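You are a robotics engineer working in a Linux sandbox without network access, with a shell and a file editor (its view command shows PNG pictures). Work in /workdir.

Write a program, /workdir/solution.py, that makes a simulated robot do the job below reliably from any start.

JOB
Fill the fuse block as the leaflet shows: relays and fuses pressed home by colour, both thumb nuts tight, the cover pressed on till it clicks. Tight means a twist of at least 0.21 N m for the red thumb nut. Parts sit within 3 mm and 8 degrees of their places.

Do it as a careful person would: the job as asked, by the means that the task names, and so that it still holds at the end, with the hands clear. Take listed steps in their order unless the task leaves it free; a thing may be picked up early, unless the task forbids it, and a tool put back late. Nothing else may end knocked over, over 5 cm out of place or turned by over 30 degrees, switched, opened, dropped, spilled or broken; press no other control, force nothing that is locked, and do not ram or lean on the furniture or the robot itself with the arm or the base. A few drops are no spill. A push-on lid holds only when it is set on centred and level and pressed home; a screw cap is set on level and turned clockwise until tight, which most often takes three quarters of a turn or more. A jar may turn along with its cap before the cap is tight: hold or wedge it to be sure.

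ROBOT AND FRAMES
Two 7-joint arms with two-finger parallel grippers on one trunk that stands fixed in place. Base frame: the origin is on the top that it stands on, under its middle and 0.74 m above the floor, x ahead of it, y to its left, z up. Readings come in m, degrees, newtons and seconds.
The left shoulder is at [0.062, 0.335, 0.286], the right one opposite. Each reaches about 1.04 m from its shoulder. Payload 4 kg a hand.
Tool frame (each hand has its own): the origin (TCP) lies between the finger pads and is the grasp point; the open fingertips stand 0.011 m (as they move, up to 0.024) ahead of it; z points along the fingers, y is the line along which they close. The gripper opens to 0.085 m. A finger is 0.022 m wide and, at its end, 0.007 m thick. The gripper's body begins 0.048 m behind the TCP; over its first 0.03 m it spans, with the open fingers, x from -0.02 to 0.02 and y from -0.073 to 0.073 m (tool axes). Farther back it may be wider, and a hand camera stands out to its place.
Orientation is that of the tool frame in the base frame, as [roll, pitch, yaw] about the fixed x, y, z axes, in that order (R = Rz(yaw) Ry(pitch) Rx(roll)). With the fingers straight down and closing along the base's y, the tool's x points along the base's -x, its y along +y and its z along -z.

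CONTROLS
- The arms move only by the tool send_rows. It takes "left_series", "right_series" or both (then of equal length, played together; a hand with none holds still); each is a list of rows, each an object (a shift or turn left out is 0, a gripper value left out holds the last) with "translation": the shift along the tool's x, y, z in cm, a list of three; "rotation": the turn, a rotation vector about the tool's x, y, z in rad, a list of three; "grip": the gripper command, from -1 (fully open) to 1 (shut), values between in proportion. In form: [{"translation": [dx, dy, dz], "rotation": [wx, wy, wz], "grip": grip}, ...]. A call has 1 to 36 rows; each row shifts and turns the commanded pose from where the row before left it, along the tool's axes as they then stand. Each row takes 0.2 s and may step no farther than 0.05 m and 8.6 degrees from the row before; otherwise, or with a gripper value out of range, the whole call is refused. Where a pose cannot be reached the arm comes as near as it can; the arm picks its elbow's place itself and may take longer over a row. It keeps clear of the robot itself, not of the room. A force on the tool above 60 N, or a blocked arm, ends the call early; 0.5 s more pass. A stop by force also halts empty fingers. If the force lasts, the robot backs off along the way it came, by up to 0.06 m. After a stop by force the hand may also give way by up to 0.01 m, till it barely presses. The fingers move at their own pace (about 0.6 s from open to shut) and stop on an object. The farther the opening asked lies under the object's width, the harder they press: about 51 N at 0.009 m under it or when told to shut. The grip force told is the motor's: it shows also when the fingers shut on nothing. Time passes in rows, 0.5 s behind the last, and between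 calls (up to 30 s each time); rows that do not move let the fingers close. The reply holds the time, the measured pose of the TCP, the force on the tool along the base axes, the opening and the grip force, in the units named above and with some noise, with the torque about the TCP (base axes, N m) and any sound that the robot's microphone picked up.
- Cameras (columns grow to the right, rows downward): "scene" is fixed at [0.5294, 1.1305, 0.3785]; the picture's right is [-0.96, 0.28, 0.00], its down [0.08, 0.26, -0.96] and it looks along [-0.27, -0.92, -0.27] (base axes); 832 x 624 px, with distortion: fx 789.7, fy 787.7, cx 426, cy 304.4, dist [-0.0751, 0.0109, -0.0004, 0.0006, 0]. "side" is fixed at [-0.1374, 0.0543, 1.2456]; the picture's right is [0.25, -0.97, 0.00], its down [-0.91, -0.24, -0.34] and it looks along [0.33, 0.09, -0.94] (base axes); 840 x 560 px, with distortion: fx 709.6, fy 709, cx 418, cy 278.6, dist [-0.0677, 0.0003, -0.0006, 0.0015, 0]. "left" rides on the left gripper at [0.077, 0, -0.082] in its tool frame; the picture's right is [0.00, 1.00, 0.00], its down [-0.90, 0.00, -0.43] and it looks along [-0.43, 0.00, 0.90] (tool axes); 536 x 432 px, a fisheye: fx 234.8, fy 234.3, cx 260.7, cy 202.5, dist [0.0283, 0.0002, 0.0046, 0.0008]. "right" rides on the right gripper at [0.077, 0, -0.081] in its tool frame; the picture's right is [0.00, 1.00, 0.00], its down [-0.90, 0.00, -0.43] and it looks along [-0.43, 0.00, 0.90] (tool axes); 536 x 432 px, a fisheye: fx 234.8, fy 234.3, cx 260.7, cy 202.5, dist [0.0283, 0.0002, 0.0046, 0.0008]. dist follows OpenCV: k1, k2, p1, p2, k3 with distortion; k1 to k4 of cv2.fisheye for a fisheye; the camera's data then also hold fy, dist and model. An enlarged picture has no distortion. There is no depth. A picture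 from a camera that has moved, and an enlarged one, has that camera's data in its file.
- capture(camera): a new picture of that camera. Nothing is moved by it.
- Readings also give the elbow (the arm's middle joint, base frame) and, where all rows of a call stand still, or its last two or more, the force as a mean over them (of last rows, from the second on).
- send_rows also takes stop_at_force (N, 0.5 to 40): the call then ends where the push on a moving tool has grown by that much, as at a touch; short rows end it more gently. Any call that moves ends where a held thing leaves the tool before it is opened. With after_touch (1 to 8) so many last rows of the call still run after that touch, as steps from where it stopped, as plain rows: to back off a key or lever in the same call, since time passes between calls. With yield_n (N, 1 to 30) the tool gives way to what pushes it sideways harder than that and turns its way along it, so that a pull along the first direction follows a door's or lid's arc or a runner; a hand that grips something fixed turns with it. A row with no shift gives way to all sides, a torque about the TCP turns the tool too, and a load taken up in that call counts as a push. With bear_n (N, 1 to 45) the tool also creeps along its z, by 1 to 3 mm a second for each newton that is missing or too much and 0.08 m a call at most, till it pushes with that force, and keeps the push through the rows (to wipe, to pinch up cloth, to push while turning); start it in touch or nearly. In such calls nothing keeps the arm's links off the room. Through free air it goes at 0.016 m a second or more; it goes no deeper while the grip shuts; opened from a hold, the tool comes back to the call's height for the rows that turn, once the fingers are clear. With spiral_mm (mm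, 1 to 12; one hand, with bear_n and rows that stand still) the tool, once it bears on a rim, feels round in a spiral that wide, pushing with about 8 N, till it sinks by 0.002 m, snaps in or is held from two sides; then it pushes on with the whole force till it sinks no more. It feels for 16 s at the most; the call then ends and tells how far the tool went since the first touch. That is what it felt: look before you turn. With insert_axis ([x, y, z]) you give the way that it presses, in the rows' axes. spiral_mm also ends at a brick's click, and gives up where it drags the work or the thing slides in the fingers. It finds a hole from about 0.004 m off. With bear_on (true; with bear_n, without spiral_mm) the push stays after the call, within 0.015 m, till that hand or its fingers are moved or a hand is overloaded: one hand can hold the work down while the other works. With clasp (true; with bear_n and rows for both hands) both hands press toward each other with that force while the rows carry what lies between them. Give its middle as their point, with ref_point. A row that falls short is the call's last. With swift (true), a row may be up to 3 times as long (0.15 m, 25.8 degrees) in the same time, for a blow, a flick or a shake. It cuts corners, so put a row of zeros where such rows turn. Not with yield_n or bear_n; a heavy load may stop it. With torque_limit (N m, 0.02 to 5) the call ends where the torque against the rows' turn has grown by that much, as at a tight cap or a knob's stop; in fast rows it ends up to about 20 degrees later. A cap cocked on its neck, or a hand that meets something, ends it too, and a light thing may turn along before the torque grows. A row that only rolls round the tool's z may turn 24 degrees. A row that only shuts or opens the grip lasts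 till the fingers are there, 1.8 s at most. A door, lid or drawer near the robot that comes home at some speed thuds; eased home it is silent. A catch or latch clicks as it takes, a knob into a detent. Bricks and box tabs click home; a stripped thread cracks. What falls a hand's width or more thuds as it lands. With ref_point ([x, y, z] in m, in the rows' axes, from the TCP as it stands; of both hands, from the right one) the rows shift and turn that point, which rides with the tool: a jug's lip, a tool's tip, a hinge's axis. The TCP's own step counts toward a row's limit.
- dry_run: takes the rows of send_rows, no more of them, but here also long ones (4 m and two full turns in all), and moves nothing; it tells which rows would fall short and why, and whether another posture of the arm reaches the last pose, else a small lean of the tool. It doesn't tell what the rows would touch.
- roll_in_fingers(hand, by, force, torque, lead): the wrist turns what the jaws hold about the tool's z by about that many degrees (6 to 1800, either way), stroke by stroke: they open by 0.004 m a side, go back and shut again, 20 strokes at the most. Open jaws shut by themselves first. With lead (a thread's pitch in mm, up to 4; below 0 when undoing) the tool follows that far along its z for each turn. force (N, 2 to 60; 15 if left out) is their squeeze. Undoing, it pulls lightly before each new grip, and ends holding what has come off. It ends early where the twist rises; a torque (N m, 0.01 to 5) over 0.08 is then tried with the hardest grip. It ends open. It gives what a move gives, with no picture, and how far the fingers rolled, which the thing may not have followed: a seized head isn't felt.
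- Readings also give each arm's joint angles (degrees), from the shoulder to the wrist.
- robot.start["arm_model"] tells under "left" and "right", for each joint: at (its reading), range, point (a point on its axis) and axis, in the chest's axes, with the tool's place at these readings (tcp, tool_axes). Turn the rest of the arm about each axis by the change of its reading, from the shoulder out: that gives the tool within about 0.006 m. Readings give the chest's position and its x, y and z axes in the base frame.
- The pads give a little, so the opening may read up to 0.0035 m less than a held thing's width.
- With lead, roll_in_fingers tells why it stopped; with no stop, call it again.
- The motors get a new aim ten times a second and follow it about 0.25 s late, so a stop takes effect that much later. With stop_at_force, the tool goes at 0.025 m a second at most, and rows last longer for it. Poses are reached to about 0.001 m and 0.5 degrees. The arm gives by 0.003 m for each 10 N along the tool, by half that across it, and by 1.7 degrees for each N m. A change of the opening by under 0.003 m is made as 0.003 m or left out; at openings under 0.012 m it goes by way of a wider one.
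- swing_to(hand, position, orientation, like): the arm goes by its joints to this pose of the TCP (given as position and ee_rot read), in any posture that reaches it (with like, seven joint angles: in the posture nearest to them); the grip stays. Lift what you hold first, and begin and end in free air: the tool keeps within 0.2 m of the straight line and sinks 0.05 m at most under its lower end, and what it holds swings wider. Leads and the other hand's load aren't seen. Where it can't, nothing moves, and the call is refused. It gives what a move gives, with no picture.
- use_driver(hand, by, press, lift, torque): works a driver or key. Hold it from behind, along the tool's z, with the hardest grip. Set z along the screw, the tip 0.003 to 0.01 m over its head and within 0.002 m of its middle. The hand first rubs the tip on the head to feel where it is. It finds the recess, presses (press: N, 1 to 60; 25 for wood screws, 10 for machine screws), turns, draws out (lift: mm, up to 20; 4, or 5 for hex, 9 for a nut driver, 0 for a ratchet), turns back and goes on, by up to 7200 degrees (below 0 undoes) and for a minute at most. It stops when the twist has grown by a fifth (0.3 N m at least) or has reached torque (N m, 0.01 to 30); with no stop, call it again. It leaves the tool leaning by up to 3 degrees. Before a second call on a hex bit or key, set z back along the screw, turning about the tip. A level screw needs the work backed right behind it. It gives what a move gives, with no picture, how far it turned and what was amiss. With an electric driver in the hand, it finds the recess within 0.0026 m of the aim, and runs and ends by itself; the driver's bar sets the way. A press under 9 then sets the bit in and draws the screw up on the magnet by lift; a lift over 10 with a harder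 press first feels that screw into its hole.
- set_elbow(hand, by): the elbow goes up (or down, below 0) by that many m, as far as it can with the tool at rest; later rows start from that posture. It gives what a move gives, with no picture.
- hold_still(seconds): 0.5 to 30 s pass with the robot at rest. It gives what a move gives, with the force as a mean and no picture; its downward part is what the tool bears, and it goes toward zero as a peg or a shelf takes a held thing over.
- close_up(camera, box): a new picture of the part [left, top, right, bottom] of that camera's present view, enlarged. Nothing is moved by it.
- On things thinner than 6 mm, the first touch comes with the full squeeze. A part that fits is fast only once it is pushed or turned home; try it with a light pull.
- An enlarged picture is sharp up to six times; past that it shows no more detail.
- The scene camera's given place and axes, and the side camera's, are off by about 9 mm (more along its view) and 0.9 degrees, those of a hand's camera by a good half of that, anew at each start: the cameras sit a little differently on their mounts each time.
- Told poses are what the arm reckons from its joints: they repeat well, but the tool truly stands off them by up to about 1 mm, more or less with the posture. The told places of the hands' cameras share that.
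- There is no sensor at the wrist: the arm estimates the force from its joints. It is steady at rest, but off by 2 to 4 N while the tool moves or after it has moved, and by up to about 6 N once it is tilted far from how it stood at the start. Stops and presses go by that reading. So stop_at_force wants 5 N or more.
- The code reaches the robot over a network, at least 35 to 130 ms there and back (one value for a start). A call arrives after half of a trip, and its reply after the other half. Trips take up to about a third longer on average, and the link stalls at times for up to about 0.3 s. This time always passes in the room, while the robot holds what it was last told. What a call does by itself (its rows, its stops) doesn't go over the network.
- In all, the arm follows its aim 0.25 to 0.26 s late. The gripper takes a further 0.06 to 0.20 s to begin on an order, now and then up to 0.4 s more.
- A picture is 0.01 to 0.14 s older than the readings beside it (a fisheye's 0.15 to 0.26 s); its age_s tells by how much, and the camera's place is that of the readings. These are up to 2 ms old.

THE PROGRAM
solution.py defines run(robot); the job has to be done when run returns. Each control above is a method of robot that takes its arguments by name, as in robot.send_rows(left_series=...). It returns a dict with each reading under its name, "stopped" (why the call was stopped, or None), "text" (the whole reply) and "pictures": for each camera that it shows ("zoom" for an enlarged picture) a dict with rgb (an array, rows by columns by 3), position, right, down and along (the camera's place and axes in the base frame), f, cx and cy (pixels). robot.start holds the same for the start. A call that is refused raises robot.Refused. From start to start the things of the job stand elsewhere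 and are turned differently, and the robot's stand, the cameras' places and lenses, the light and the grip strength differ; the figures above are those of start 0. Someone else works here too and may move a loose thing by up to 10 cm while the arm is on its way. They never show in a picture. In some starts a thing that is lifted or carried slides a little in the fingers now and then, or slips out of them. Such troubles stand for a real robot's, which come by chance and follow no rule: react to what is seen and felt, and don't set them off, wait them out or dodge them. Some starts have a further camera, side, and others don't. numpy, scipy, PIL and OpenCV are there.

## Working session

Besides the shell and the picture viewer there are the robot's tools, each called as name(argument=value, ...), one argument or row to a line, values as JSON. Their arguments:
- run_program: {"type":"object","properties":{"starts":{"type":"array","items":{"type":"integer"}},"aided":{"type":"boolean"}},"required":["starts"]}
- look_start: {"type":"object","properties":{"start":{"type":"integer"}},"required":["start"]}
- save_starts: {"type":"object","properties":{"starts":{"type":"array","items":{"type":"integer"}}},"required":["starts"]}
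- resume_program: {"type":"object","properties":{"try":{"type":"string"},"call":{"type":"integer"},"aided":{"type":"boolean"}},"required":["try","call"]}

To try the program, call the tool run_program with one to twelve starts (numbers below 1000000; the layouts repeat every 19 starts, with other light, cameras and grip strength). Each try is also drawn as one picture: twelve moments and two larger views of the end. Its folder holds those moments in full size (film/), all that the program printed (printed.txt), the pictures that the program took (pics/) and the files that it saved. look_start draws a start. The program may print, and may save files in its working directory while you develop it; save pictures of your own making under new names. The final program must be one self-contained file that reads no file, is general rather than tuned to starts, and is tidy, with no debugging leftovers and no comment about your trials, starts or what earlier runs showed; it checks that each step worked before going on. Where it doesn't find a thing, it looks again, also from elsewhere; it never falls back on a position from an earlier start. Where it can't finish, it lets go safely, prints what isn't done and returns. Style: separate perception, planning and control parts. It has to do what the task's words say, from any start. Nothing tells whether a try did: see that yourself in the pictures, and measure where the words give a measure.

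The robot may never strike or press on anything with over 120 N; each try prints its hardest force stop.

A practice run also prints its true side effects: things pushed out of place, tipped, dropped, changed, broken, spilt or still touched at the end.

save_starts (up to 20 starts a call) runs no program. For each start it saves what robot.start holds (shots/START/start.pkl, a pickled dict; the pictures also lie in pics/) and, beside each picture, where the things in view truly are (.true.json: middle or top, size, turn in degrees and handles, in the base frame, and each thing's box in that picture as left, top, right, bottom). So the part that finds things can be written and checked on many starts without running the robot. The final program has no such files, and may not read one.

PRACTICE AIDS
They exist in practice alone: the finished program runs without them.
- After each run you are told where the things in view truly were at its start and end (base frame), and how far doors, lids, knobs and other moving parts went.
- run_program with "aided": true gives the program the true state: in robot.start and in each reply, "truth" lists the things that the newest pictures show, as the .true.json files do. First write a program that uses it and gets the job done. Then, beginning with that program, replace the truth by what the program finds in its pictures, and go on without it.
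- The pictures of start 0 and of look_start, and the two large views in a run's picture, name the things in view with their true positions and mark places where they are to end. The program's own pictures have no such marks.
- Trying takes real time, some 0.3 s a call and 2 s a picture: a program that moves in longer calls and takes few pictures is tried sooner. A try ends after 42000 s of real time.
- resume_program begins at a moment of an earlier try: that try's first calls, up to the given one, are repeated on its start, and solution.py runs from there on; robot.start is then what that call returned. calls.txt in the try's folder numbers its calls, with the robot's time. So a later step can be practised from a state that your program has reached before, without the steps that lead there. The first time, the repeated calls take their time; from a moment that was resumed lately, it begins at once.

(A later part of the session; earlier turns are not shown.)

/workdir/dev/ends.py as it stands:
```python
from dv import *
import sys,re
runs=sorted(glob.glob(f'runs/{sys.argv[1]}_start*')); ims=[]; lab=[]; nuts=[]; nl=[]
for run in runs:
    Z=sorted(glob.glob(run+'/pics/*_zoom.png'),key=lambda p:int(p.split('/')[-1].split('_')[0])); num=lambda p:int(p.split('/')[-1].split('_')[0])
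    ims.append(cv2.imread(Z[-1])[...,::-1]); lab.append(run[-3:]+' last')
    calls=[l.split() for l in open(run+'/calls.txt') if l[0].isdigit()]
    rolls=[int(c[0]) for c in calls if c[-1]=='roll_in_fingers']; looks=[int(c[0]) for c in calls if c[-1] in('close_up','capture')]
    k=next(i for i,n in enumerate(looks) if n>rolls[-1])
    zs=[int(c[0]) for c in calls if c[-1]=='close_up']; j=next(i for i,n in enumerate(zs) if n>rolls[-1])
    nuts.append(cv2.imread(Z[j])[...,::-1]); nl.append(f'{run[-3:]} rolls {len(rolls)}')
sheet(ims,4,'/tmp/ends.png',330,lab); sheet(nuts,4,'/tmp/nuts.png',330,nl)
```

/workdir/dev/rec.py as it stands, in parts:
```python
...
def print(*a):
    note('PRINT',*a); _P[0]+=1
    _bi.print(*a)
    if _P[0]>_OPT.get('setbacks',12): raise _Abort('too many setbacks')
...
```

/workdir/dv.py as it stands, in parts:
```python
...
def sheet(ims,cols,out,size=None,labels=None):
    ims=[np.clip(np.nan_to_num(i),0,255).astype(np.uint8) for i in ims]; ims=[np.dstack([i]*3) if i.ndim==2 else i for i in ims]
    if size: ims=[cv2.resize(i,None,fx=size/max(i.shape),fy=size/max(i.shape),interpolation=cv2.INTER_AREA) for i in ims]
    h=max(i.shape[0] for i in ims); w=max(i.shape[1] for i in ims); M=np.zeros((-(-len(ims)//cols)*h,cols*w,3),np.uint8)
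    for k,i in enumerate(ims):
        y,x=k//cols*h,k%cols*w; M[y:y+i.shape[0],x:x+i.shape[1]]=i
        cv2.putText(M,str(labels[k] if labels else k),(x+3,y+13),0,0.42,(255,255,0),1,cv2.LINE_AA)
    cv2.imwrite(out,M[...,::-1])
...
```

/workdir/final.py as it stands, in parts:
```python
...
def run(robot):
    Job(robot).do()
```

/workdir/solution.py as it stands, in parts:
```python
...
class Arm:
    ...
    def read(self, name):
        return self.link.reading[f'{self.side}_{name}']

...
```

View /tmp/ends.png

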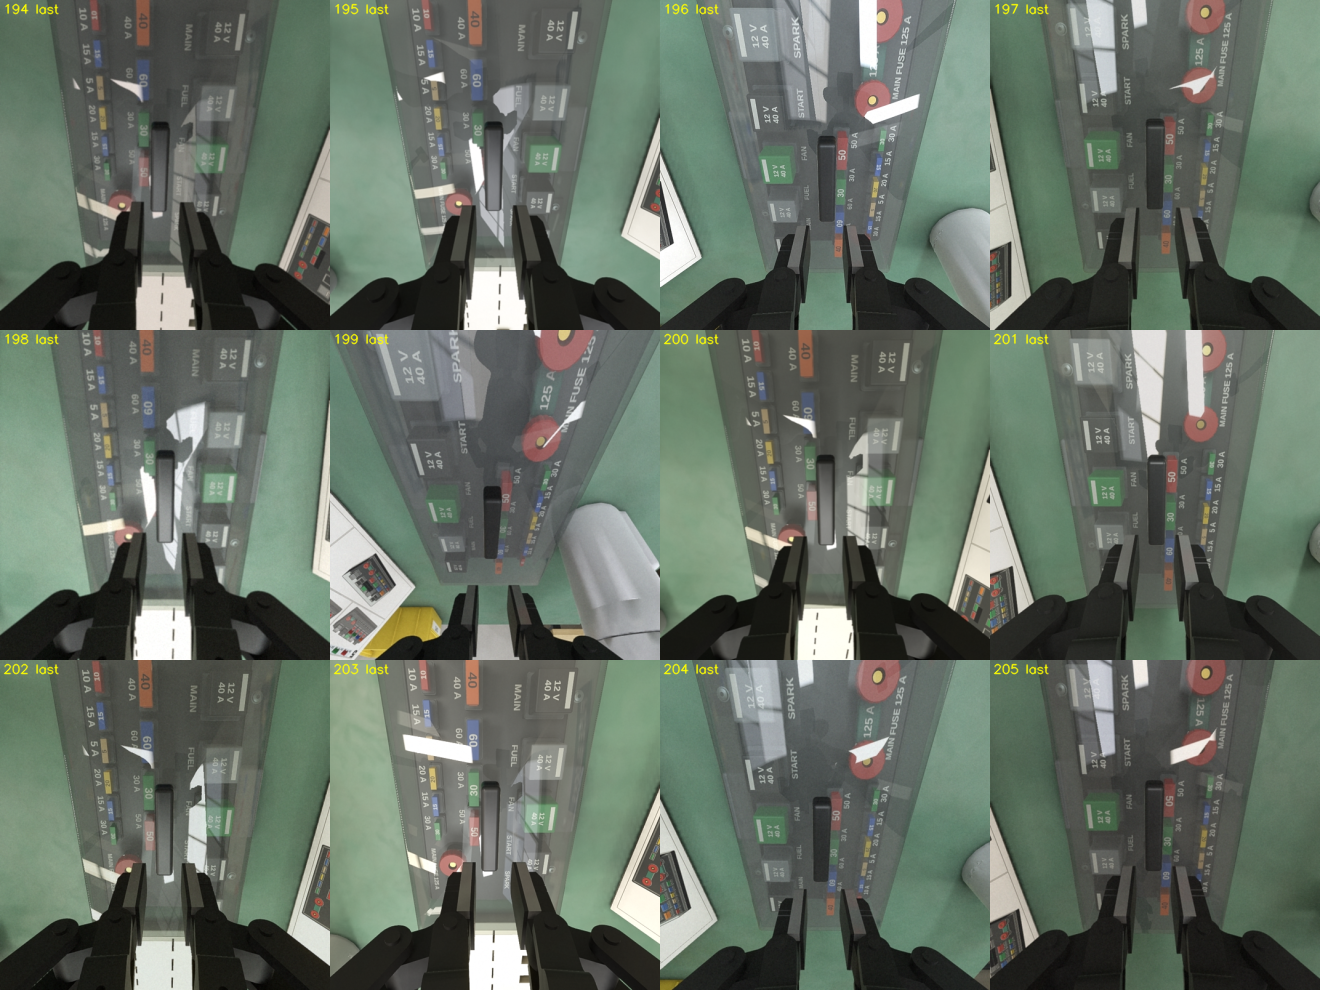

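View /tmp/nuts.png

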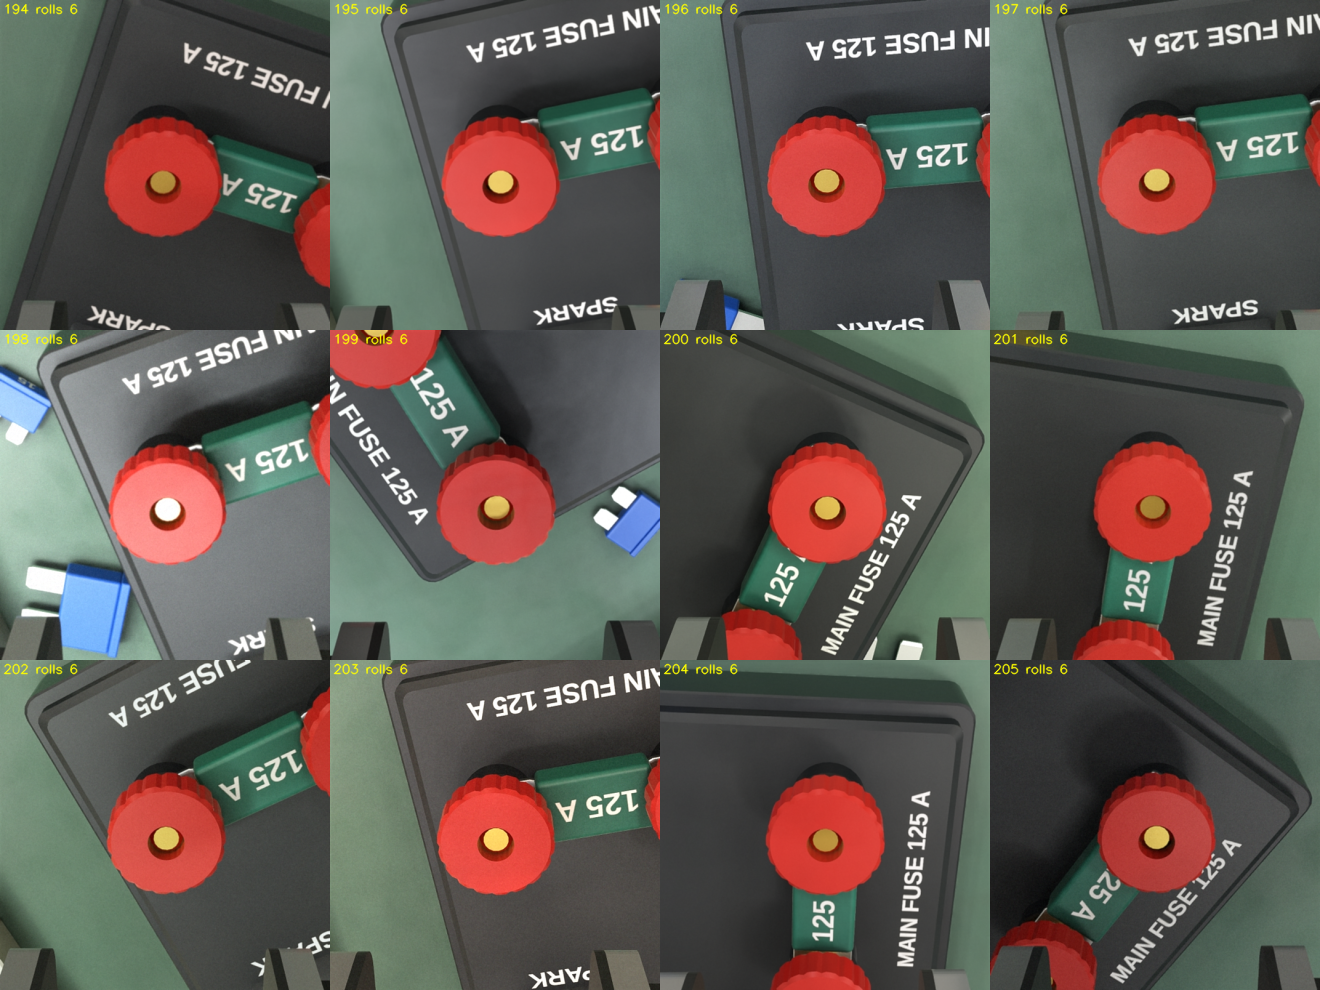

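```bash
cd /workdir && cat src/60_control.py; grep -h "roll_in_fingers" runs/051_start182/log.txt | cut -c1-420; tail -12 runs/051_start182/log.txt | cut -c1-260
```

```text
# ======================================================================================
# Control: one arm with its gripper and camera
# ======================================================================================

class Link:
    """The robot and its newest readings."""

    def __init__(self, robot):
        self.robot = robot
        self.reading = robot.start
        self.clicks = 0     # how many snaps and clicks have been heard
        self.busy = None    # the arm that moved last

    def act(self, control, **arguments):
        try:
            self.reading = getattr(self.robot, control)(**arguments)
        except self.robot.Refused as refusal:
            raise Refusal(f'{control} was refused: {refusal}') from None
        self.clicks += bool(re.search(r'heard:.*(snap|click)', self.reading['text']))
        return self.reading


class Arm:
    """One arm. It keeps track of the pose that it was last told, from which rows count."""
    WIDE_OPEN = 0.085
    HARDEST_PUSH = 50   # N

    def __init__(self, link, side):
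        start = link.robot.start
        chest = frame(start['chest position'], np.array(start['chest axes']).T)
        self.link, self.side, self.partner = link, side, None
        self.outward = 1 if side == 'left' else -1
        self.chain = Chain(start['arm_model'][side], chest)
        self.home = stance(self, downward([0.3, 0.66 * self.outward, 0.36], 30 * self.outward))
        self.aim = self.pose
        self.mount, self.gains = NOMINAL_MOUNT, np.ones(3)
        self.block = None       # the block's pose as this arm reckons it
        self.load = None        # the part in the fingers, with its pose in the tool's frame
        self.load_width = 0.0
        self.barred = []        # postures to which no way was found

    def read(self, name):
        return self.link.reading[f'{self.side}_{name}']

    @property
    def pose(self):
        axes = Rotation.from_euler('xyz', self.read('ee_rot'), degrees=True).as_matrix()
        return frame(self.read('position'), axes)

    @property
    def joints(self):
        return np.array(self.read('joint angles'))

    @property
    def opening(self):
        return self.read('opening')

    @property
    def holding(self):
        return self.load is not None and self.opening > 2 * MM

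    @property
    def load_grip(self):
        return Grip(invert(self.load.pose), self.load_width)

    @property
    def load_in_place(self):
        return replace(self.load, pose=self.pose @ self.load.pose)

    def bodies(self, pose):
        """The hand and what it holds, with the tool at a pose."""
        held = [(self.load.kind.shape, pose @ self.load.pose)] if self.load else []
        return [(hand_shape(self.opening), pose), *held]

    def rows_for(self, poses):
        moves = [invert(a) @ b for a, b in zip([self.aim] + poses, poses)]
        return [{'translation': (move[:3, 3] * 100).tolist(),
                 'rotation': rotation_of(move).tolist()} for move in moves]

    def send(self, poses, opening=None, **options):
        """Aim the tool at the poses in turn; returns why it was stopped, or None."""
        rows = self.rows_for(poses)
        if opening is not None:
            rows[0]['grip'] = float(np.clip(1 - 2 * opening / self.WIDE_OPEN, -1, 1))
        self.link.busy = self
        stopped = self.link.act('send_rows', **{f'{self.side}_series': rows}, **options)['stopped']
        self.aim = self.pose if stopped else poses[-1]
        return stopped

    def follow(self, poses, **options):
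        """Move the tool through the poses, as far as it gets; returns why it was stopped, or None."""
        for first in range(0, len(poses), 36):
            if stopped := self.send(poses[first:first + 36], **options):
                return stopped
            distance, angle = gap_between(self.aim, self.pose)
            if distance > 4 * MM or angle > 2:
                self.relax()
        return None

    def relax(self):
        """Aim at where the tool is, which ends any push."""
        self.swing(Stance(self, self.pose, self.joints, 0))

    def slide(self, goal, stride=0.04, rest=0, **options):
        """Go straight to a pose that has to be reached."""
        stopped = self.follow(straight(self.aim, goal, stride) + [goal] * rest, **options)
        if stopped or self.aim is not goal and gap_between(self.aim, goal)[0] > MM:
            raise Setback(f'the {self.side} hand did not get through: {stopped or "it fell short"}')

    def withdraw(self, direction, distance):
        """Draw the hand back, slowly at first, and come to rest."""
        clear, back = (frame(length * direction) @ self.aim for length in (15 * MM, max(distance, 20 * MM)))
        self.follow(straight(self.aim, clear, 6 * MM) + straight(clear, back, 0.02) + [back] * 2)

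    @contextlib.contextmanager
    def reaching_in(self, way_out):
        """Whatever happens meanwhile, the hand comes back afterwards in a direction."""
        start = self.aim
        try:
            yield
        finally:
            self.withdraw(way_out, (start - self.aim)[:3, 3] @ way_out)

    def bear(self, force, seconds, **options):
        """Creep straight down until something bears a light force, and leave off again."""
        self.send([self.aim] * round(seconds / 0.2), bear_n=force, insert_axis=(-self.aim[2, :3]).tolist(), **options)
        self.relax()

    def push_down(self, start, joints, force):
        """Push straight down under a pose. The arm gives sideways as well as upwards, so it aims against both."""
        aim = self.chain.sag(joints, -force * UP) @ shift(z=(self.pose - start)[2, 3]) @ start
        self.send(straight(self.aim, aim, 4 * MM) + [aim] * 2)

    def press(self, forces):
        """Push with each force in turn, up to the one after a click; returns how far the tool sank after the first."""
        start, joints, clicks, heights = self.aim, self.joints, self.link.clicks, []
        for force in forces:
            clicked = self.link.clicks > clicks
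            self.push_down(start, joints, force)
            heights.append(self.pose[2, 3])
            note('   press', force, ((self.pose - start)[:3, 3] / MM).round(1), self.read('force'))
            swerved = np.linalg.norm((self.pose - start)[:2, 3]) > 4.5 * MM
            if clicked or swerved or self.read('force')[2] > self.HARDEST_PUSH:
                break
        self.relax()
        return heights[0] - heights[-1]

    def roll(self, degrees, torque, lead):
        """Turn what is between the jaws, stroke by stroke. Returns how far, and whether the twist rose to the torque."""
        text = self.link.act('roll_in_fingers', hand=self.side, by=degrees, force=15, torque=torque, lead=lead)['text']
        self.relax()
        rolled = re.search(r'fingers rolled: (\d+)', text)
        return int(rolled[1]) if rolled else 0, 'rose to the torque' in text

    def grip(self, opening):
        self.send([self.aim], opening)

    def let_go(self, opening):
        self.grip(opening)
        self.load = None

    def settle(self):
        """Stand still until a picture no longer lags behind the readings."""
        self.follow([self.aim] * 2)

    def swing(self, goal):
        self.link.busy = self
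        angles = Rotation.from_matrix(goal.pose[:3, :3]).as_euler('xyz', degrees=True)
        stopped = self.link.act('swing_to', hand=self.side, position=goal.pose[:3, 3].tolist(),
                                orientation=angles.tolist(), like=goal.joints.tolist())['stopped']
        self.aim = self.pose if stopped else goal.pose
        if stopped:
            raise Setback(f'the {self.side} arm was stopped: {stopped}')

    def view_of(self, picture):
        view = View(picture, self.pose, self.mount, self.opening, self.gains)
        view.hands.append((hand_shape(self.partner.opening), self.partner.pose))
        return view

    def wide_view(self):
        return self.view_of(self.link.robot.capture(camera=self.side)['pictures'][self.side])

    def close_view(self, target, width):
        """An enlarged picture, about that wide at the target."""
        whole = self.view_of(self.link.robot.start['pictures'][self.side])
        half = max(whole.focal[0] * np.arctan(width / 2 / np.linalg.norm(target - whole.eye)), 24)
        middle = np.clip(whole.project(target), half, whole.size - 1 - half)
        window = np.r_[middle - half, middle + half].round().astype(int).tolist()
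        return self.view_of(self.link.robot.close_up(camera=self.side, box=window)['pictures']['zoom'])
#93 t259 v24     roll_in_fingers left F [-4.0, -3.9, -1.1] w 0.0413 fingers rolled: 960.0 strokes: 6
#97 t321 v24     roll_in_fingers left F [-4.0, -3.2, -1.4] w 0.0413 fingers rolled: 720.0 strokes: 5
#101 t376 v24     roll_in_fingers left F [-3.6, -1.4, 1.0] w 0.0413 fingers rolled: 450.0 strokes: 5 stopped: the twist at the wrist rose to the torque asked for
#139 t497 v32     roll_in_fingers right F [0.5, -0.6, -1.1] w 0.0413 fingers rolled: 920.0 strokes: 6
#143 t559 v32     roll_in_fingers right F [1.6, -0.7, -0.8] w 0.0413 fingers rolled: 720.0 strokes: 5
#147 t615 v32     roll_in_fingers right F [1.5, -1.3, -0.6] w 0.0413 fingers rolled: 507.0 strokes: 5 stopped: the twist at the wrist rose to the torque asked for
#657 t1489 v117 shut left w 14.1 for 13.0
#664 t1505 v118 measure_load left 1 moved [ 0.1 -0.  -0.6] ang 0.4 q 0.79
#664 t1505 v118 line_up top left lean 0 block None
#666 t1509 v118     send_rows left bear_n=10 F [-2.4, -1.3, 7.3] w 0.0141
#667 t1510 v118 lowered [-0.   0.3  2.1]
#668 t1511 v118    press 12 [ 0.1  0.2 -0.1] [-1.5, -2.8, 12.1]
#669 t1512 v118     send_rows left F [-1.6, -2.0, 18.3] w 0.0141 heard: snap
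#669 t1512 v118    press 20 [-0.3  0.4 -1.4] [-1.6, -2.0, 18.3]
#670 t1514 v118    press 27 [-0.3  0.4 -1.4] [-1.5, -1.2, 29.1]
#674 t1518 v119 look_at black cover off [-0.4  0.4  0.2] ang 0.2 q 0.93
#676 t1523 v119 PRINT The fuse block is filled and covered.
#676 t1523 v119 END real 2191 cpu 136
```

```bash
cd /workdir && for s in 202 205; do awk '$4=="roll_in_fingers"{n++} n==3 && $4=="close_up"{printf "%s ", $1} n==4{exit}' runs/052_start$s/calls.txt; echo; ls runs/052_start$s/pics | grep zoom.png | sort -n | sed -n 20,45p | tr '\n' ' '; echo; done; grep -c . runs/052_start202/calls.txt; awk '$4=="close_up"{n++; if(n>20&&n<45) printf "%s:%s ", n,$1}' runs/052_start202/calls.txt
```

```text
136 140 142 146 149 153 155 162 
102_zoom.png 108_zoom.png 110_zoom.png 120_zoom.png 126_zoom.png 135_zoom.png 137_zoom.png 145_zoom.png 164_zoom.png 168_zoom.png 170_zoom.png 174_zoom.png 177_zoom.png 182_zoom.png 184_zoom.png 191_zoom.png 210_zoom.png 214_zoom.png 216_zoom.png 223_zoom.png 236_zoom.png 240_zoom.png 242_zoom.png 249_zoom.png 262_zoom.png 266_zoom.png 
127 131 133 137 140 144 146 160 167 169 176 
112_zoom.png 119_zoom.png 124_zoom.png 126_zoom.png 134_zoom.png 153_zoom.png 158_zoom.png 160_zoom.png 164_zoom.png 167_zoom.png 172_zoom.png 174_zoom.png 189_zoom.png 196_zoom.png 198_zoom.png 206_zoom.png 225_zoom.png 229_zoom.png 231_zoom.png 240_zoom.png 253_zoom.png 257_zoom.png 259_zoom.png 266_zoom.png 279_zoom.png 283_zoom.png 
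736
21:88 22:90 23:98 24:104 25:111 26:113 27:120 28:136 29:140 30:142 31:146 32:149 33:153 34:155 35:162 36:178 37:182 38:184 39:191 40:203 41:207 42:209 43:216 44:228 
```

```bash
cd /workdir && cat > dev/between.py <<'E'
from dv import *
def zooms(run):
    Z=sorted(glob.glob(f'runs/{run}/pics/*_zoom.png'),key=lambda p:int(p.split('/')[-1].split('_')[0]))
    calls=[l.split() for l in open(f'runs/{run}/calls.txt') if l[0].isdigit()]
    return list(zip([c for c in calls if c[-1]=='close_up'],Z))
E
./py - <<'E'
import sys; sys.path.insert(0,'dev')
from between import *
ims=[];lab=[]
for run,a,b in(('052_start202',130,163),('052_start205',120,177)):
    for c,p in zooms(run):
        if a<=int(c[0])<=b: ims.append(cv2.imread(p)[...,::-1]); lab.append(f'{run[-3:]} #{c[0]} {c[1]}s')
sheet(ims,5,'/tmp/v.png',260,lab)
E
```

```text
(no output)
```

View /tmp/v.png

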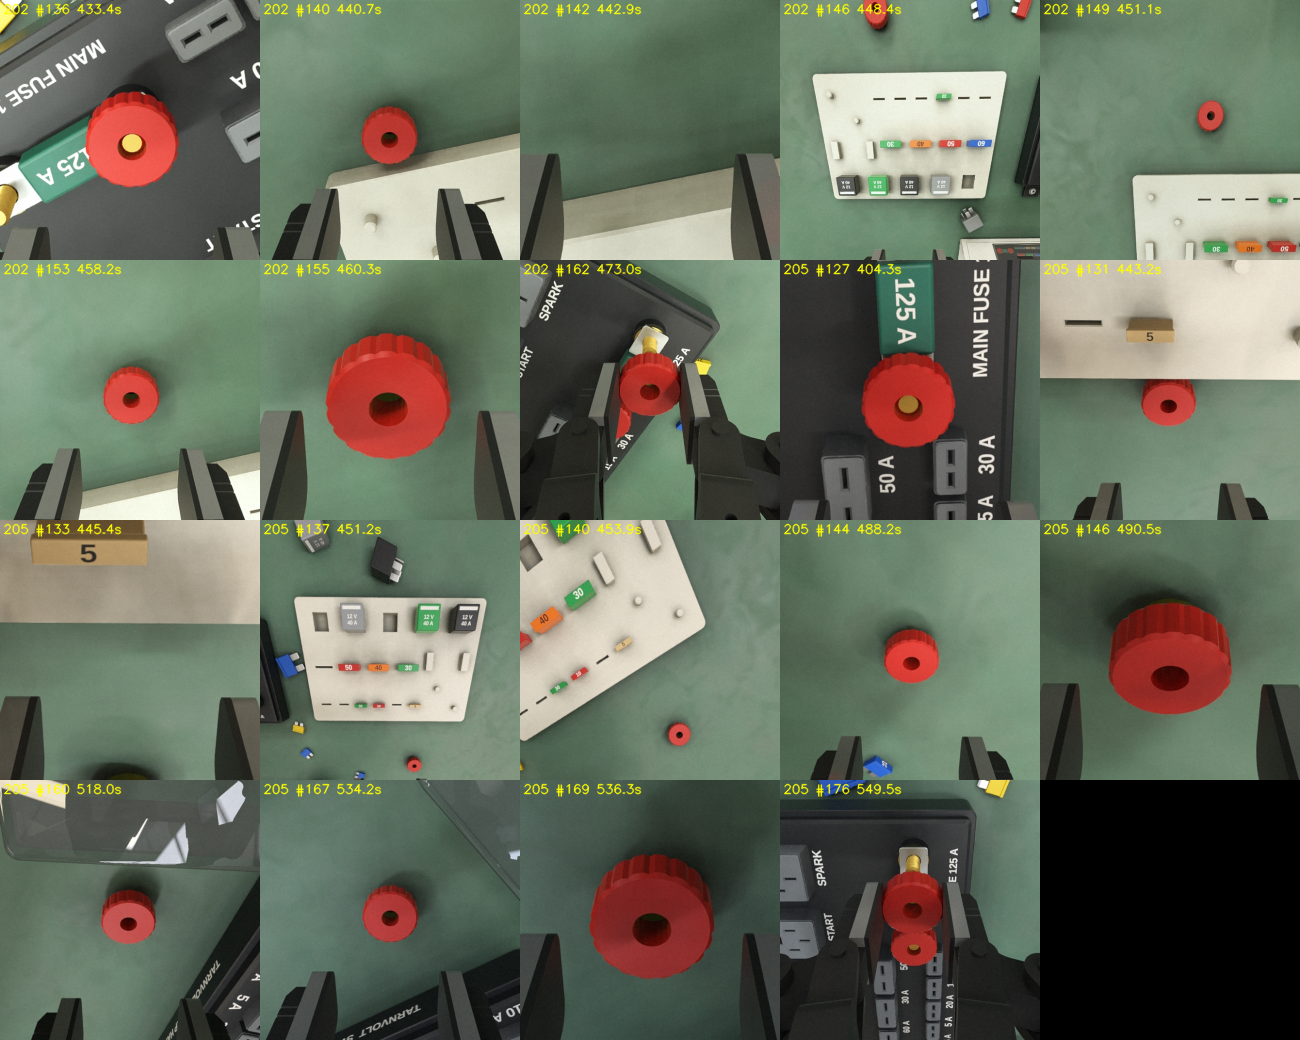

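```bash
cd /workdir; cmp solution.py runs/052_start205/solution.py && echo same; grep -nE "open\(|truth|pickle|_tb|note\(|debug|TODO|trial|\brun [0-9]|start [0-9]|layout|earlier run|print\(" solution.py | cut -c1-170; sed -n 1,45p solution.py; python - <<'E'
import ast,re,collections
s=open('solution.py').read(); t=ast.parse(s)
words=collections.Counter(re.findall(r'[A-Za-z_]\w*',s))
names=[]
for n in ast.walk(t):
    if isinstance(n,(ast.FunctionDef,ast.ClassDef)): names.append(n.name)
    if isinstance(n,(ast.Import,ast.ImportFrom)): names+=[(a.asname or a.name).split('.')[0] for a in n.names]
    if isinstance(n,ast.Name) and isinstance(n.ctx,ast.Store): names.append(n.id)
    if isinstance(n,ast.Attribute) and isinstance(n.ctx,ast.Store): names.append(n.attr)
print('used once:',sorted({n for n in names if words[n]==1}))
L=s.split('\n'); print('longest',max(map(len,L)),'over 130:',sum(len(l)>130 for l in L))
print([l for l in L if l.startswith('# ') and not l.startswith('# ===')][:40])
E
```

```text
same
2725:        print('Not done: ' + ', '.join(undone) if undone else 'The fuse block is filled and covered.')
2737:                print(f'{label}: {setback}')
2747:            print(f'{seat}: no such part is to be seen')
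"""Fill the fuse block as its leaflet shows, with two arms and their hand cameras.

The parts of the program, in order: frames, the shapes of the things, perception,
planning, control and the job. Lengths are in metres (in millimetres where they are
multiplied by MM), angles in degrees and poses are 4 x 4 matrices in the base frame.
"""
import contextlib
import functools
import itertools
import re
import warnings
from collections import Counter
from dataclasses import dataclass, field, replace

import cv2
import numpy as np
from scipy.optimize import least_squares
from scipy.spatial import cKDTree
from scipy.spatial.transform import Rotation

warnings.filterwarnings('ignore', 'Gimbal lock')    # either set of angles gives the same pose

MM = 1e-3
UP = np.array([0.0, 0.0, 1.0])


class Setback(Exception):
    """A step did not work out; it can be tried again after a new look."""


class Refusal(Setback):
    """The robot would not do a call, and nothing has moved."""


# ======================================================================================
# Frames
# ======================================================================================

def frame(position=(0, 0, 0), axes=np.eye(3)):
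    pose = np.eye(4)
    pose[:3, :3], pose[:3, 3] = axes, position
    return pose


def shift(x=0.0, y=0.0, z=0.0):
used once: ['heading_of', 'run']
longest 144 over 130: 10
['# Frames', '# The shapes of the things', "# The block's frame lies on the bench under the middle relay socket, with x along the rows", "# and y towards the connector. The seats are in the order of the leaflet's steps.", '# For each kind of socket: its size and where its slots are, in mm.', '# The leaflet stands like a tent behind its front edge, which runs along x.', '# Perception: pictures', '# Perception: fitting a shape to the edges in pictures', '# Perception: the large things, from an overview of the bench', "# Perception: the block's slots, which tell where it is and how each camera sits", '# Perception: the small parts', '# For each colour: its range of hues and its least saturation.', '# Perception: what is known to be where', "# Planning: the arms' postures", '# Planning: room to move, routes and places to look from', '# Planning: grips, and how a part gets from where it lies to its seat', '# Control: one arm with its gripper and camera', '# Control: moving about and looking', '# Control: taking parts up, passing them on and setting them down', '# Control: putting parts into their seats', '# The job']
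```

```bash
cd /workdir && cat src/20_things.py | cut -c1-170
```

```text
# ======================================================================================
# The shapes of the things
# ======================================================================================

class Solid:
    """A convex outline in the x-y plane, drawn out along z and then placed. Sizes in mm.

    Its role is 'body' (in the thing's colour), 'metal' or 'mark' (only seen, no bulk).
    """

    def __init__(self, outline, low, high, role='body', rounding=0.0, place=np.eye(4)):
        self.role, self.rounding = role, rounding * MM
        self.round = len(outline) > 8
        self.rings = [carry(place, np.c_[outline, np.full(len(outline), z)] * MM)
                      for z in (low, high)]
        self.axis = place[:3, 2]
        self.sides = unit(np.cross(np.roll(self.rings[0], -1, 0) - self.rings[0], self.axis))
        normals = np.vstack([self.sides, -self.axis, self.axis])
        anchors = np.vstack([self.rings[0], self.rings[0][0], self.rings[1][0]])
        self.planes = np.c_[normals, -(normals * anchors).sum(1)]

    def edges(self):
        """Each edge's ends, the normals of its two faces and whether it shows as a crease."""
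        bottom, top = self.rings
        for i, side in enumerate(self.sides):
            following = (i + 1) % len(self.sides)
            if self.role == 'mark':
                yield top[i], top[following], self.axis, self.axis, True
                continue
            yield top[i], top[following], side, self.axis, True
            yield bottom[i], bottom[following], side, -self.axis, True
            yield bottom[i], top[i], side, self.sides[i - 1], not self.round


def box(width, depth, low, high, x=0.0, y=0.0, **more):
    corners = np.array([[-1, -1], [1, -1], [1, 1], [-1, 1]])
    return Solid(corners * [width / 2, depth / 2] + [x, y], low, high, **more)


def disc(diameter, low, high, x=0.0, y=0.0, **more):
    angles = np.arange(24) * np.pi / 12
    return Solid(np.c_[np.cos(angles), np.sin(angles)] * diameter / 2 + [x, y], low, high, **more)


def pin(width, length, x=0.0, y=0.0, heading=0):
    half, end = width / 2, width / 2 - 0.75
    outline = [(-half, 0.2), (-half, 1.4 - length), (-end, -length),
               (end, -length), (half, 1.4 - length), (half, 0.2)]
    place = shift(x * MM, y * MM) @ turn('z', heading) @ turn('x', 90)
    return Solid(outline, -0.35, 0.35, 'metal', place=place)


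class Shape:
    """Some solids, with points along their edges that pictures can be matched against."""

    def __init__(self, solids, spacing=2.0):
        self.solids = solids
        bulk = [solid for solid in solids if solid.role != 'mark']
        count = max(len(solid.planes) for solid in bulk)
        self.planes = np.array([np.resize(solid.planes, (count, 4)) for solid in bulk])
        self.is_body = np.array([solid.role == 'body' for solid in bulk])
        self.corners = np.vstack([ring for solid in bulk for ring in solid.rings])
        body = np.vstack([ring for solid in bulk if solid.role == 'body' for ring in solid.rings])
        self.body_corners, self.low, self.high = body, body.min(0), body.max(0)
        self.middle = (self.low + self.high) / 2
        self.radius = np.linalg.norm(self.corners - self.middle, axis=1).max()
        samples = []
        for solid in solids:
            owner = bulk.index(solid) if solid in bulk else -1
            for start, end, first, second, creased in solid.edges():
                length = np.linalg.norm(end - start)
                count = int(np.ceil(length / (spacing * MM)))
                inset = solid.rounding * (first + second) / (1 + first @ second)
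                samples += [(start + (end - start) * (i + 0.5) / count, inset, (end - start) / length,
                             first, second, solid.rounding, length / count, creased, owner)
                            for i in range(count)]
        (points, insets, self.tangents, self.firsts, self.seconds, self.roundings, self.lengths,
         self.creased, self.owners) = map(np.array, zip(*samples))
        self.cores = points - insets    # the centres of the edges' roundings
        self.skeleton = np.vstack([self.corners, points[self.owners >= 0]])
        self.bounds = self.corners.min(0), self.corners.max(0)

    def distances(self, points):
        """At least how far the points (in the shape's frame) are from it; inside is negative."""
        return (self.planes[..., :3] @ points.T + self.planes[..., 3:]).max(1).min(0)

    def crossings(self, points, eye, grown=0.0):
        """Where the line from each point (0) to the eye (1) enters and leaves each solid."""
        at_point = points @ self.planes[..., :3].transpose(0, 2, 1) + self.planes[:, None, :, 3] - grown
        change = (self.planes[..., :3] @ eye + self.planes[..., 3] - grown)[:, None] - at_point
        share = -at_point / np.where(np.abs(change) < 1e-12, 1e-12, change)
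        return (np.where(change <= -1e-12, share, -np.inf).max(2),
                np.where(change > -1e-12, share, np.inf).min(2))


@dataclass(frozen=True, eq=False)
class Kind:
    """A sort of part. Its frame lies in the middle of its body's underside, z up when fitted."""
    name: str
    shape: Shape
    colours: tuple
    rests: tuple        # the ways in which it can lie on a level top
    twins: tuple        # turns about z after which it fits just as well
    hold_depth: float   # how far below its top the fingertips go to fit it
    engage: float       # how far above its seat it first meets the block

    @property
    def size(self):
        return self.shape.high - self.shape.low

    def attitudes(self):
        return self.turned_about(self.rests)

    def leanings(self):
        """The attitudes half way between upright or head down and lying, as against a socket."""
        rolls = (0, 90, 180, 270) if self is RELAY else (0,)
        return self.turned_about([turn('x', tilt) @ turn('z', roll) for tilt in (45, 135) for roll in rolls])

    def turned_about(self, rests):
        """Some ways to lie at all headings that look different, each standing on the level z = 0."""
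        found = {}
        for rest, heading in itertools.product(rests, range(0, 360, 15)):
            pose = turn('z', heading) @ rest
            corners = carry(pose, self.shape.body_corners if rest is UPRIGHT else self.shape.corners)
            pose = frame([*-carry(pose, self.shape.middle)[:2], -corners[:, 2].min()]) @ pose
            looks = frozenset(map(tuple, np.round(carry(pose, self.shape.corners) / MM, 1) + 0.0))
            found.setdefault(looks, pose)
        return list(found.values())


def fuse_solids(width, depth, height, head, pitch, pin_width, pin_length):
    return [box(width, depth, 0, height - head + 0.5, rounding=0.3),
            box(width + 0.95, depth + 0.9, height - head, height, rounding=0.3),
            pin(pin_width, pin_length, -pitch), pin(pin_width, pin_length, pitch)]


UPRIGHT, ON_PINS, HEAD_DOWN = np.eye(4), np.eye(4), turn('x', 180)    # upright, the pins are in the tray's slots
ON_FACE, ON_EDGE = turn('x', 90), turn('y', 90)
RELAY_PINS = ((0, 8, 0), (-8.4, 0, 90), (8.4, 0, 90), (0, -8.4, 90))
RELAY_STRIPE = (21.7, 3.8, 9.7)     # length, width and distance from the middle

RELAY = Kind('relay', Shape([box(28, 28, 0, 25, rounding=1.2),
                             box(*RELAY_STRIPE[:2], 24, 25.1, y=RELAY_STRIPE[2], role='mark'),
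                             *(pin(6.3, 11, *place) for place in RELAY_PINS)]),
             ('black', 'grey', 'green'),
             (UPRIGHT, ON_PINS, HEAD_DOWN, *(ON_FACE @ turn('z', roll) for roll in (0, 90, 180, 270))),
             (0,), 15 * MM, 11 * MM)
MAXI = Kind('maxi fuse', Shape(fuse_solids(28.3, 8.0, 21.6, 2.5, 8.2, 8.0, 12.6)),
            ('orange', 'blue', 'green', 'red'), (UPRIGHT, ON_PINS, ON_FACE, ON_EDGE, HEAD_DOWN),
            (0, 180), 12 * MM, 12.6 * MM)
BLADE = Kind('blade fuse', Shape(fuse_solids(18.2, 4.2, 12.2, 1.9, 4.65, 5.2, 6.4), 1.5),
             ('red', 'blue', 'beige', 'yellow', 'green'), (UPRIGHT, ON_PINS, ON_FACE, ON_EDGE, HEAD_DOWN),
             (0, 180), 7.5 * MM, 6.4 * MM)
MAIN = Kind('main fuse', Shape([box(28.8, 16.6, 0, 11.2, rounding=0.8),
                                box(68, 16.1, 5.2, 6.2, role='metal'),
                                *(disc(8.5, 5, 6.3, x, role='mark') for x in (-25.4, 25.4))]),
            ('teal',), (UPRIGHT, ON_FACE, HEAD_DOWN), (0, 180), 9 * MM, 18 * MM)
NUT = Kind('thumb nut', Shape([disc(27.8, 8, 18, rounding=0.6), disc(16, 0, 8.5),
                               disc(8.5, 17, 18.1, role='mark'),
                               disc(9.5, -1, 0.1, role='mark', place=HEAD_DOWN)]),
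           ('red',), (UPRIGHT, HEAD_DOWN, ON_FACE, turn('x', 54)),
           tuple(range(0, 360, 30)), 9 * MM, 17 * MM)
COVER = Kind('cover', Shape([box(71, 13, 54, 76.5, rounding=1.5),
                             box(265, 150, 0, 54.8, role='metal')], 5),
             ('black',), (UPRIGHT,), (0, 180), 17 * MM, 8 * MM)
LOOSE_KINDS = (MAIN, NUT, RELAY, MAXI, BLADE)


@dataclass(frozen=True, eq=False)
class Seat:
    """A place on the block: what belongs there, and its pose in the block's frame."""
    label: str
    kind: Kind
    colour: str
    pose: np.ndarray

    def __str__(self):
        return f'{self.colour} {self.kind.name} ({self.label})'


def seat_row(kind, fillings, first, pitch, y, z):
    return [Seat(label, kind, colour, shift((first + i * pitch) * MM, y * MM, z * MM))
            for i, (label, colour) in enumerate(fillings)]


# The block's frame lies on the bench under the middle relay socket, with x along the rows
# and y towards the connector. The seats are in the order of the leaflet's steps.
SEATS = (
    seat_row(MAIN, [('125 A', 'teal')], 81.4, 0, -82, 39)
    + seat_row(NUT, [('inner stud', 'red'), ('outer stud', 'red')], 56, 50.8, -82, 45.3)
    + seat_row(RELAY, [('MAIN', 'black'), ('FUEL', 'grey'), ('FAN', 'green'),
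                       ('START', 'black'), ('SPARK', 'grey')], -96, 48, 0, 48)
    + seat_row(MAXI, [('40 A', 'orange'), ('60 A', 'blue'), ('30 A', 'green'), ('50 A', 'red')],
               -103, 39, -59, 49.5)
    + seat_row(BLADE, [('10 A', 'red'), ('15 A', 'blue'), ('5 A', 'beige'), ('20 A', 'yellow'),
                       ('15 A', 'blue'), ('30 A', 'green')], -109, 26, -96, 43.5)
    + seat_row(COVER, [('top', 'black')], 0, 0, -45.5, 26.2))

# For each kind of socket: its size and where its slots are, in mm.
SOCKETS = {RELAY: ((32.8, 32.8), [place[:2] for place in RELAY_PINS]),
           MAXI: ((33.2, 14.9), [(-8.2, 0), (8.2, 0)]),
           BLADE: ((22.6, 12.3), [(-4.65, 0), (4.65, 0)])}
SLOTS = np.vstack([carry(seat.pose, np.c_[SOCKETS[seat.kind][1], [-0.77] * len(SOCKETS[seat.kind][1])] * MM)
                   for seat in SEATS if seat.kind in SOCKETS])
AISLES = (-34 * MM, -78.2 * MM)     # the middle lines between the rows of sockets


def block_solids():
    solids = [box(252.5, 140, 22, 34, y=-45.5), box(267, 151.2, 0, 22.5, y=-45.5),
              box(68, 24, 2, 20.5, y=42), box(22, 24, 0, 7, -101, 40.5), box(22, 24, 0, 7, 101, 40.5)]
    for seat in SEATS:
        x, y, z = seat.pose[:3, 3] / MM
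        if seat.kind in SOCKETS:
            solids.append(box(*SOCKETS[seat.kind][0], 33, z, x, y))
        elif seat.kind is NUT:
            solids += [disc(18, 33, 44.3, x, y), disc(7.7, 43, 61, x, y)]
    return solids


BLOCK = Shape(block_solids(), 6)
DECK = BLOCK.solids[0].rings[1][0, 2]   # the height of the block's top between the sockets
STUDS = Shape([solid for solid in BLOCK.solids if solid.round])
TRAY_TOP = 18 * MM
TRAY_PLACES = [(kind, shift(*np.array([first + i * pitch, y, z]) * MM))
               for kind, count, first, pitch, y, z in ((RELAY, 5, -96, 48, 58, 18), (MAXI, 4, -100, 42, 0, 18),
                                                       (BLADE, 6, -104, 29, -56, 18), (MAIN, 1, 84, 0, 8, 23))
               for i in range(count)]
TRAY = Shape([box(256.5, 168.5, 0, 18, rounding=1), disc(7, 17, 25, 74, -31), disc(7, 17, 25, 106, -61),
              box(10, 26, 17, 29, 59, 8), box(10, 26, 17, 29, 109, 8)], 6)


# The leaflet stands like a tent behind its front edge, which runs along x.
LEAFLET = Shape([Solid([(0, 0), (260, 0), (170, 245)], -220, 220,
                       place=frame(axes=np.array([[0, 0, 1], [1, 0, 0], [0, 1, 0]])))], 10)
TRUNK = Shape([disc(104, 0, 45), box(72, 72, 40, 90), box(200, 56, 86, 107, -25),
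               disc(46, 0, 800, place=shift(z=0.1) @ turn('y', -12))], 8)
ARM_BASE = Shape([disc(106, 0, 345)], 10)
WALL = Shape([box(100, 2400, 0, 1000, x=50)], 200)     # it begins at its frame's origin


@dataclass(eq=False)
class Part:
    """A thing that has been seen, and how well its shape matched the pictures."""
    kind: Kind
    colour: str
    pose: np.ndarray
    quality: float = 0.0
    views: list = field(default_factory=list)   # the newest ones that show it at this pose
    tones: list = field(default_factory=list)   # how light it has looked, if it is colourless

    @property
    def middle(self):
        return carry(self.pose, self.kind.shape.middle)

    @property
    def body(self):
        return self.kind.shape, self.pose

    def __str__(self):
        return f'{self.colour} {self.kind.name}'
```

```bash
cd /workdir && grep -n "def heading_of" -A4 src/*.py; grep -n "heading_of" src/*.py dev/*.py dv.py | cut -c1-80; awk 'length>130 && !/note\(/{print FILENAME":"FNR": "$0}' src/*.py; python - <<'E'
import ast
s=open('/workdir/solution.py').read(); t=ast.parse(s)
for fn in ast.walk(t):
    if isinstance(fn,ast.FunctionDef):
        loads={n.id for n in ast.walk(fn) if isinstance(n,ast.Name) and isinstance(n.ctx,ast.Load)}
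        st={n.id for n in ast.walk(fn) if isinstance(n,ast.Name) and isinstance(n.ctx,ast.Store)}|{a.arg for a in fn.args.args}
        un=st-loads-{'_','self'}
        if un: print(fn.name,un)
E
```

```text
src/10_frames.py:40:def heading_of(pose):
src/10_frames.py-41-    return np.degrees(np.arctan2(pose[1, 0], pose[0, 0]))
src/10_frames.py-42-
src/10_frames.py-43-
src/10_frames.py-44-def gap_between(a, b):
src/10_frames.py:40:def heading_of(pose):
dev/ba.py:16:        print(i,r['tag'][-9:],len(sl),'tool',(r['tool'][:3,3]/MM).r
dev/ov.py:10:        r=f(W,known); print('%.3f %.3f %d s%.2f/%.2f |'%(*r[0][0][:
dev/rec.py:65:_wrap(Surveyor,'calibrate',lambda ok,s:f'{ok} '+' '.join(str(a.blo
dev/scale2.py:7:    print(name,side[0],'%.3f'%(e/MM),b[:2,3]/MM,'%.2f'%heading_o
dev/t_data.py:33:                    print(a.side,'t %.0f'%link.reading['t'],len
src/39_scene.py:40:         return (part.kind in SOCKETS and local[2, 2] > 0.9 and TRAY.distances(carry(local, part.kind.shape.corners)).min() < 2 * MM
src/44_grips.py:104:     for yaw, (lean, offset) in itertools.product(range(0, 360, 30), ((0, 0), (0, 7), (0, -7), (20, 0), (-20, 0), (40, 0), (-40, 0))):
src/44_grips.py:245:                 pick, cost = self.dragging_pick(part, grips, spare) if purpose == 'drag' else self.lifting_pick(part, grips, spare, purpose)
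src/44_grips.py:253:         return fitting_grips(part.kind) if purpose == 'fit' else dragging_grips(part) if purpose == 'drag' else lifting_grips(part)
src/44_grips.py:278:         return cheapest([(grip.cost, Pick(arm, part, grip, purpose)) for grip in grips for arm in self.arms], self.pick_cost, limit)
src/44_grips.py:289:         return cheapest([(grip.cost + least, Pick(arm, part, grip, 'drag')) for grip in grips for arm in self.arms], rest_of_cost, limit)
src/44_grips.py:321:             pushed, pulled = (TRAY.high[:2] + [[1], [-1]] * point[:2] for point in carry(invert(self.scene.tray), [spot, pick.part.middle]))
src/44_grips.py:323:             attitudes = [tipped(heading + 180, lean) @ downward((0, 0, 0), heading + yaw) for lean in (35, 50) for yaw in range(0, 360, 90)]
src/44_grips.py:363:             for x, z, roll in itertools.product((0.34, 0.42), (0.13, 0.19), range(0, 360, 30) if np.linalg.norm(total) < 0.3 else (0, 25, -25)):
src/74_fitting.py:64:         block = local_block(view, arm.block, goal[:3, 3], [part.body for part in (arm.load_in_place, *self.scene.fitted.values())])
find_tray {'last'}
```

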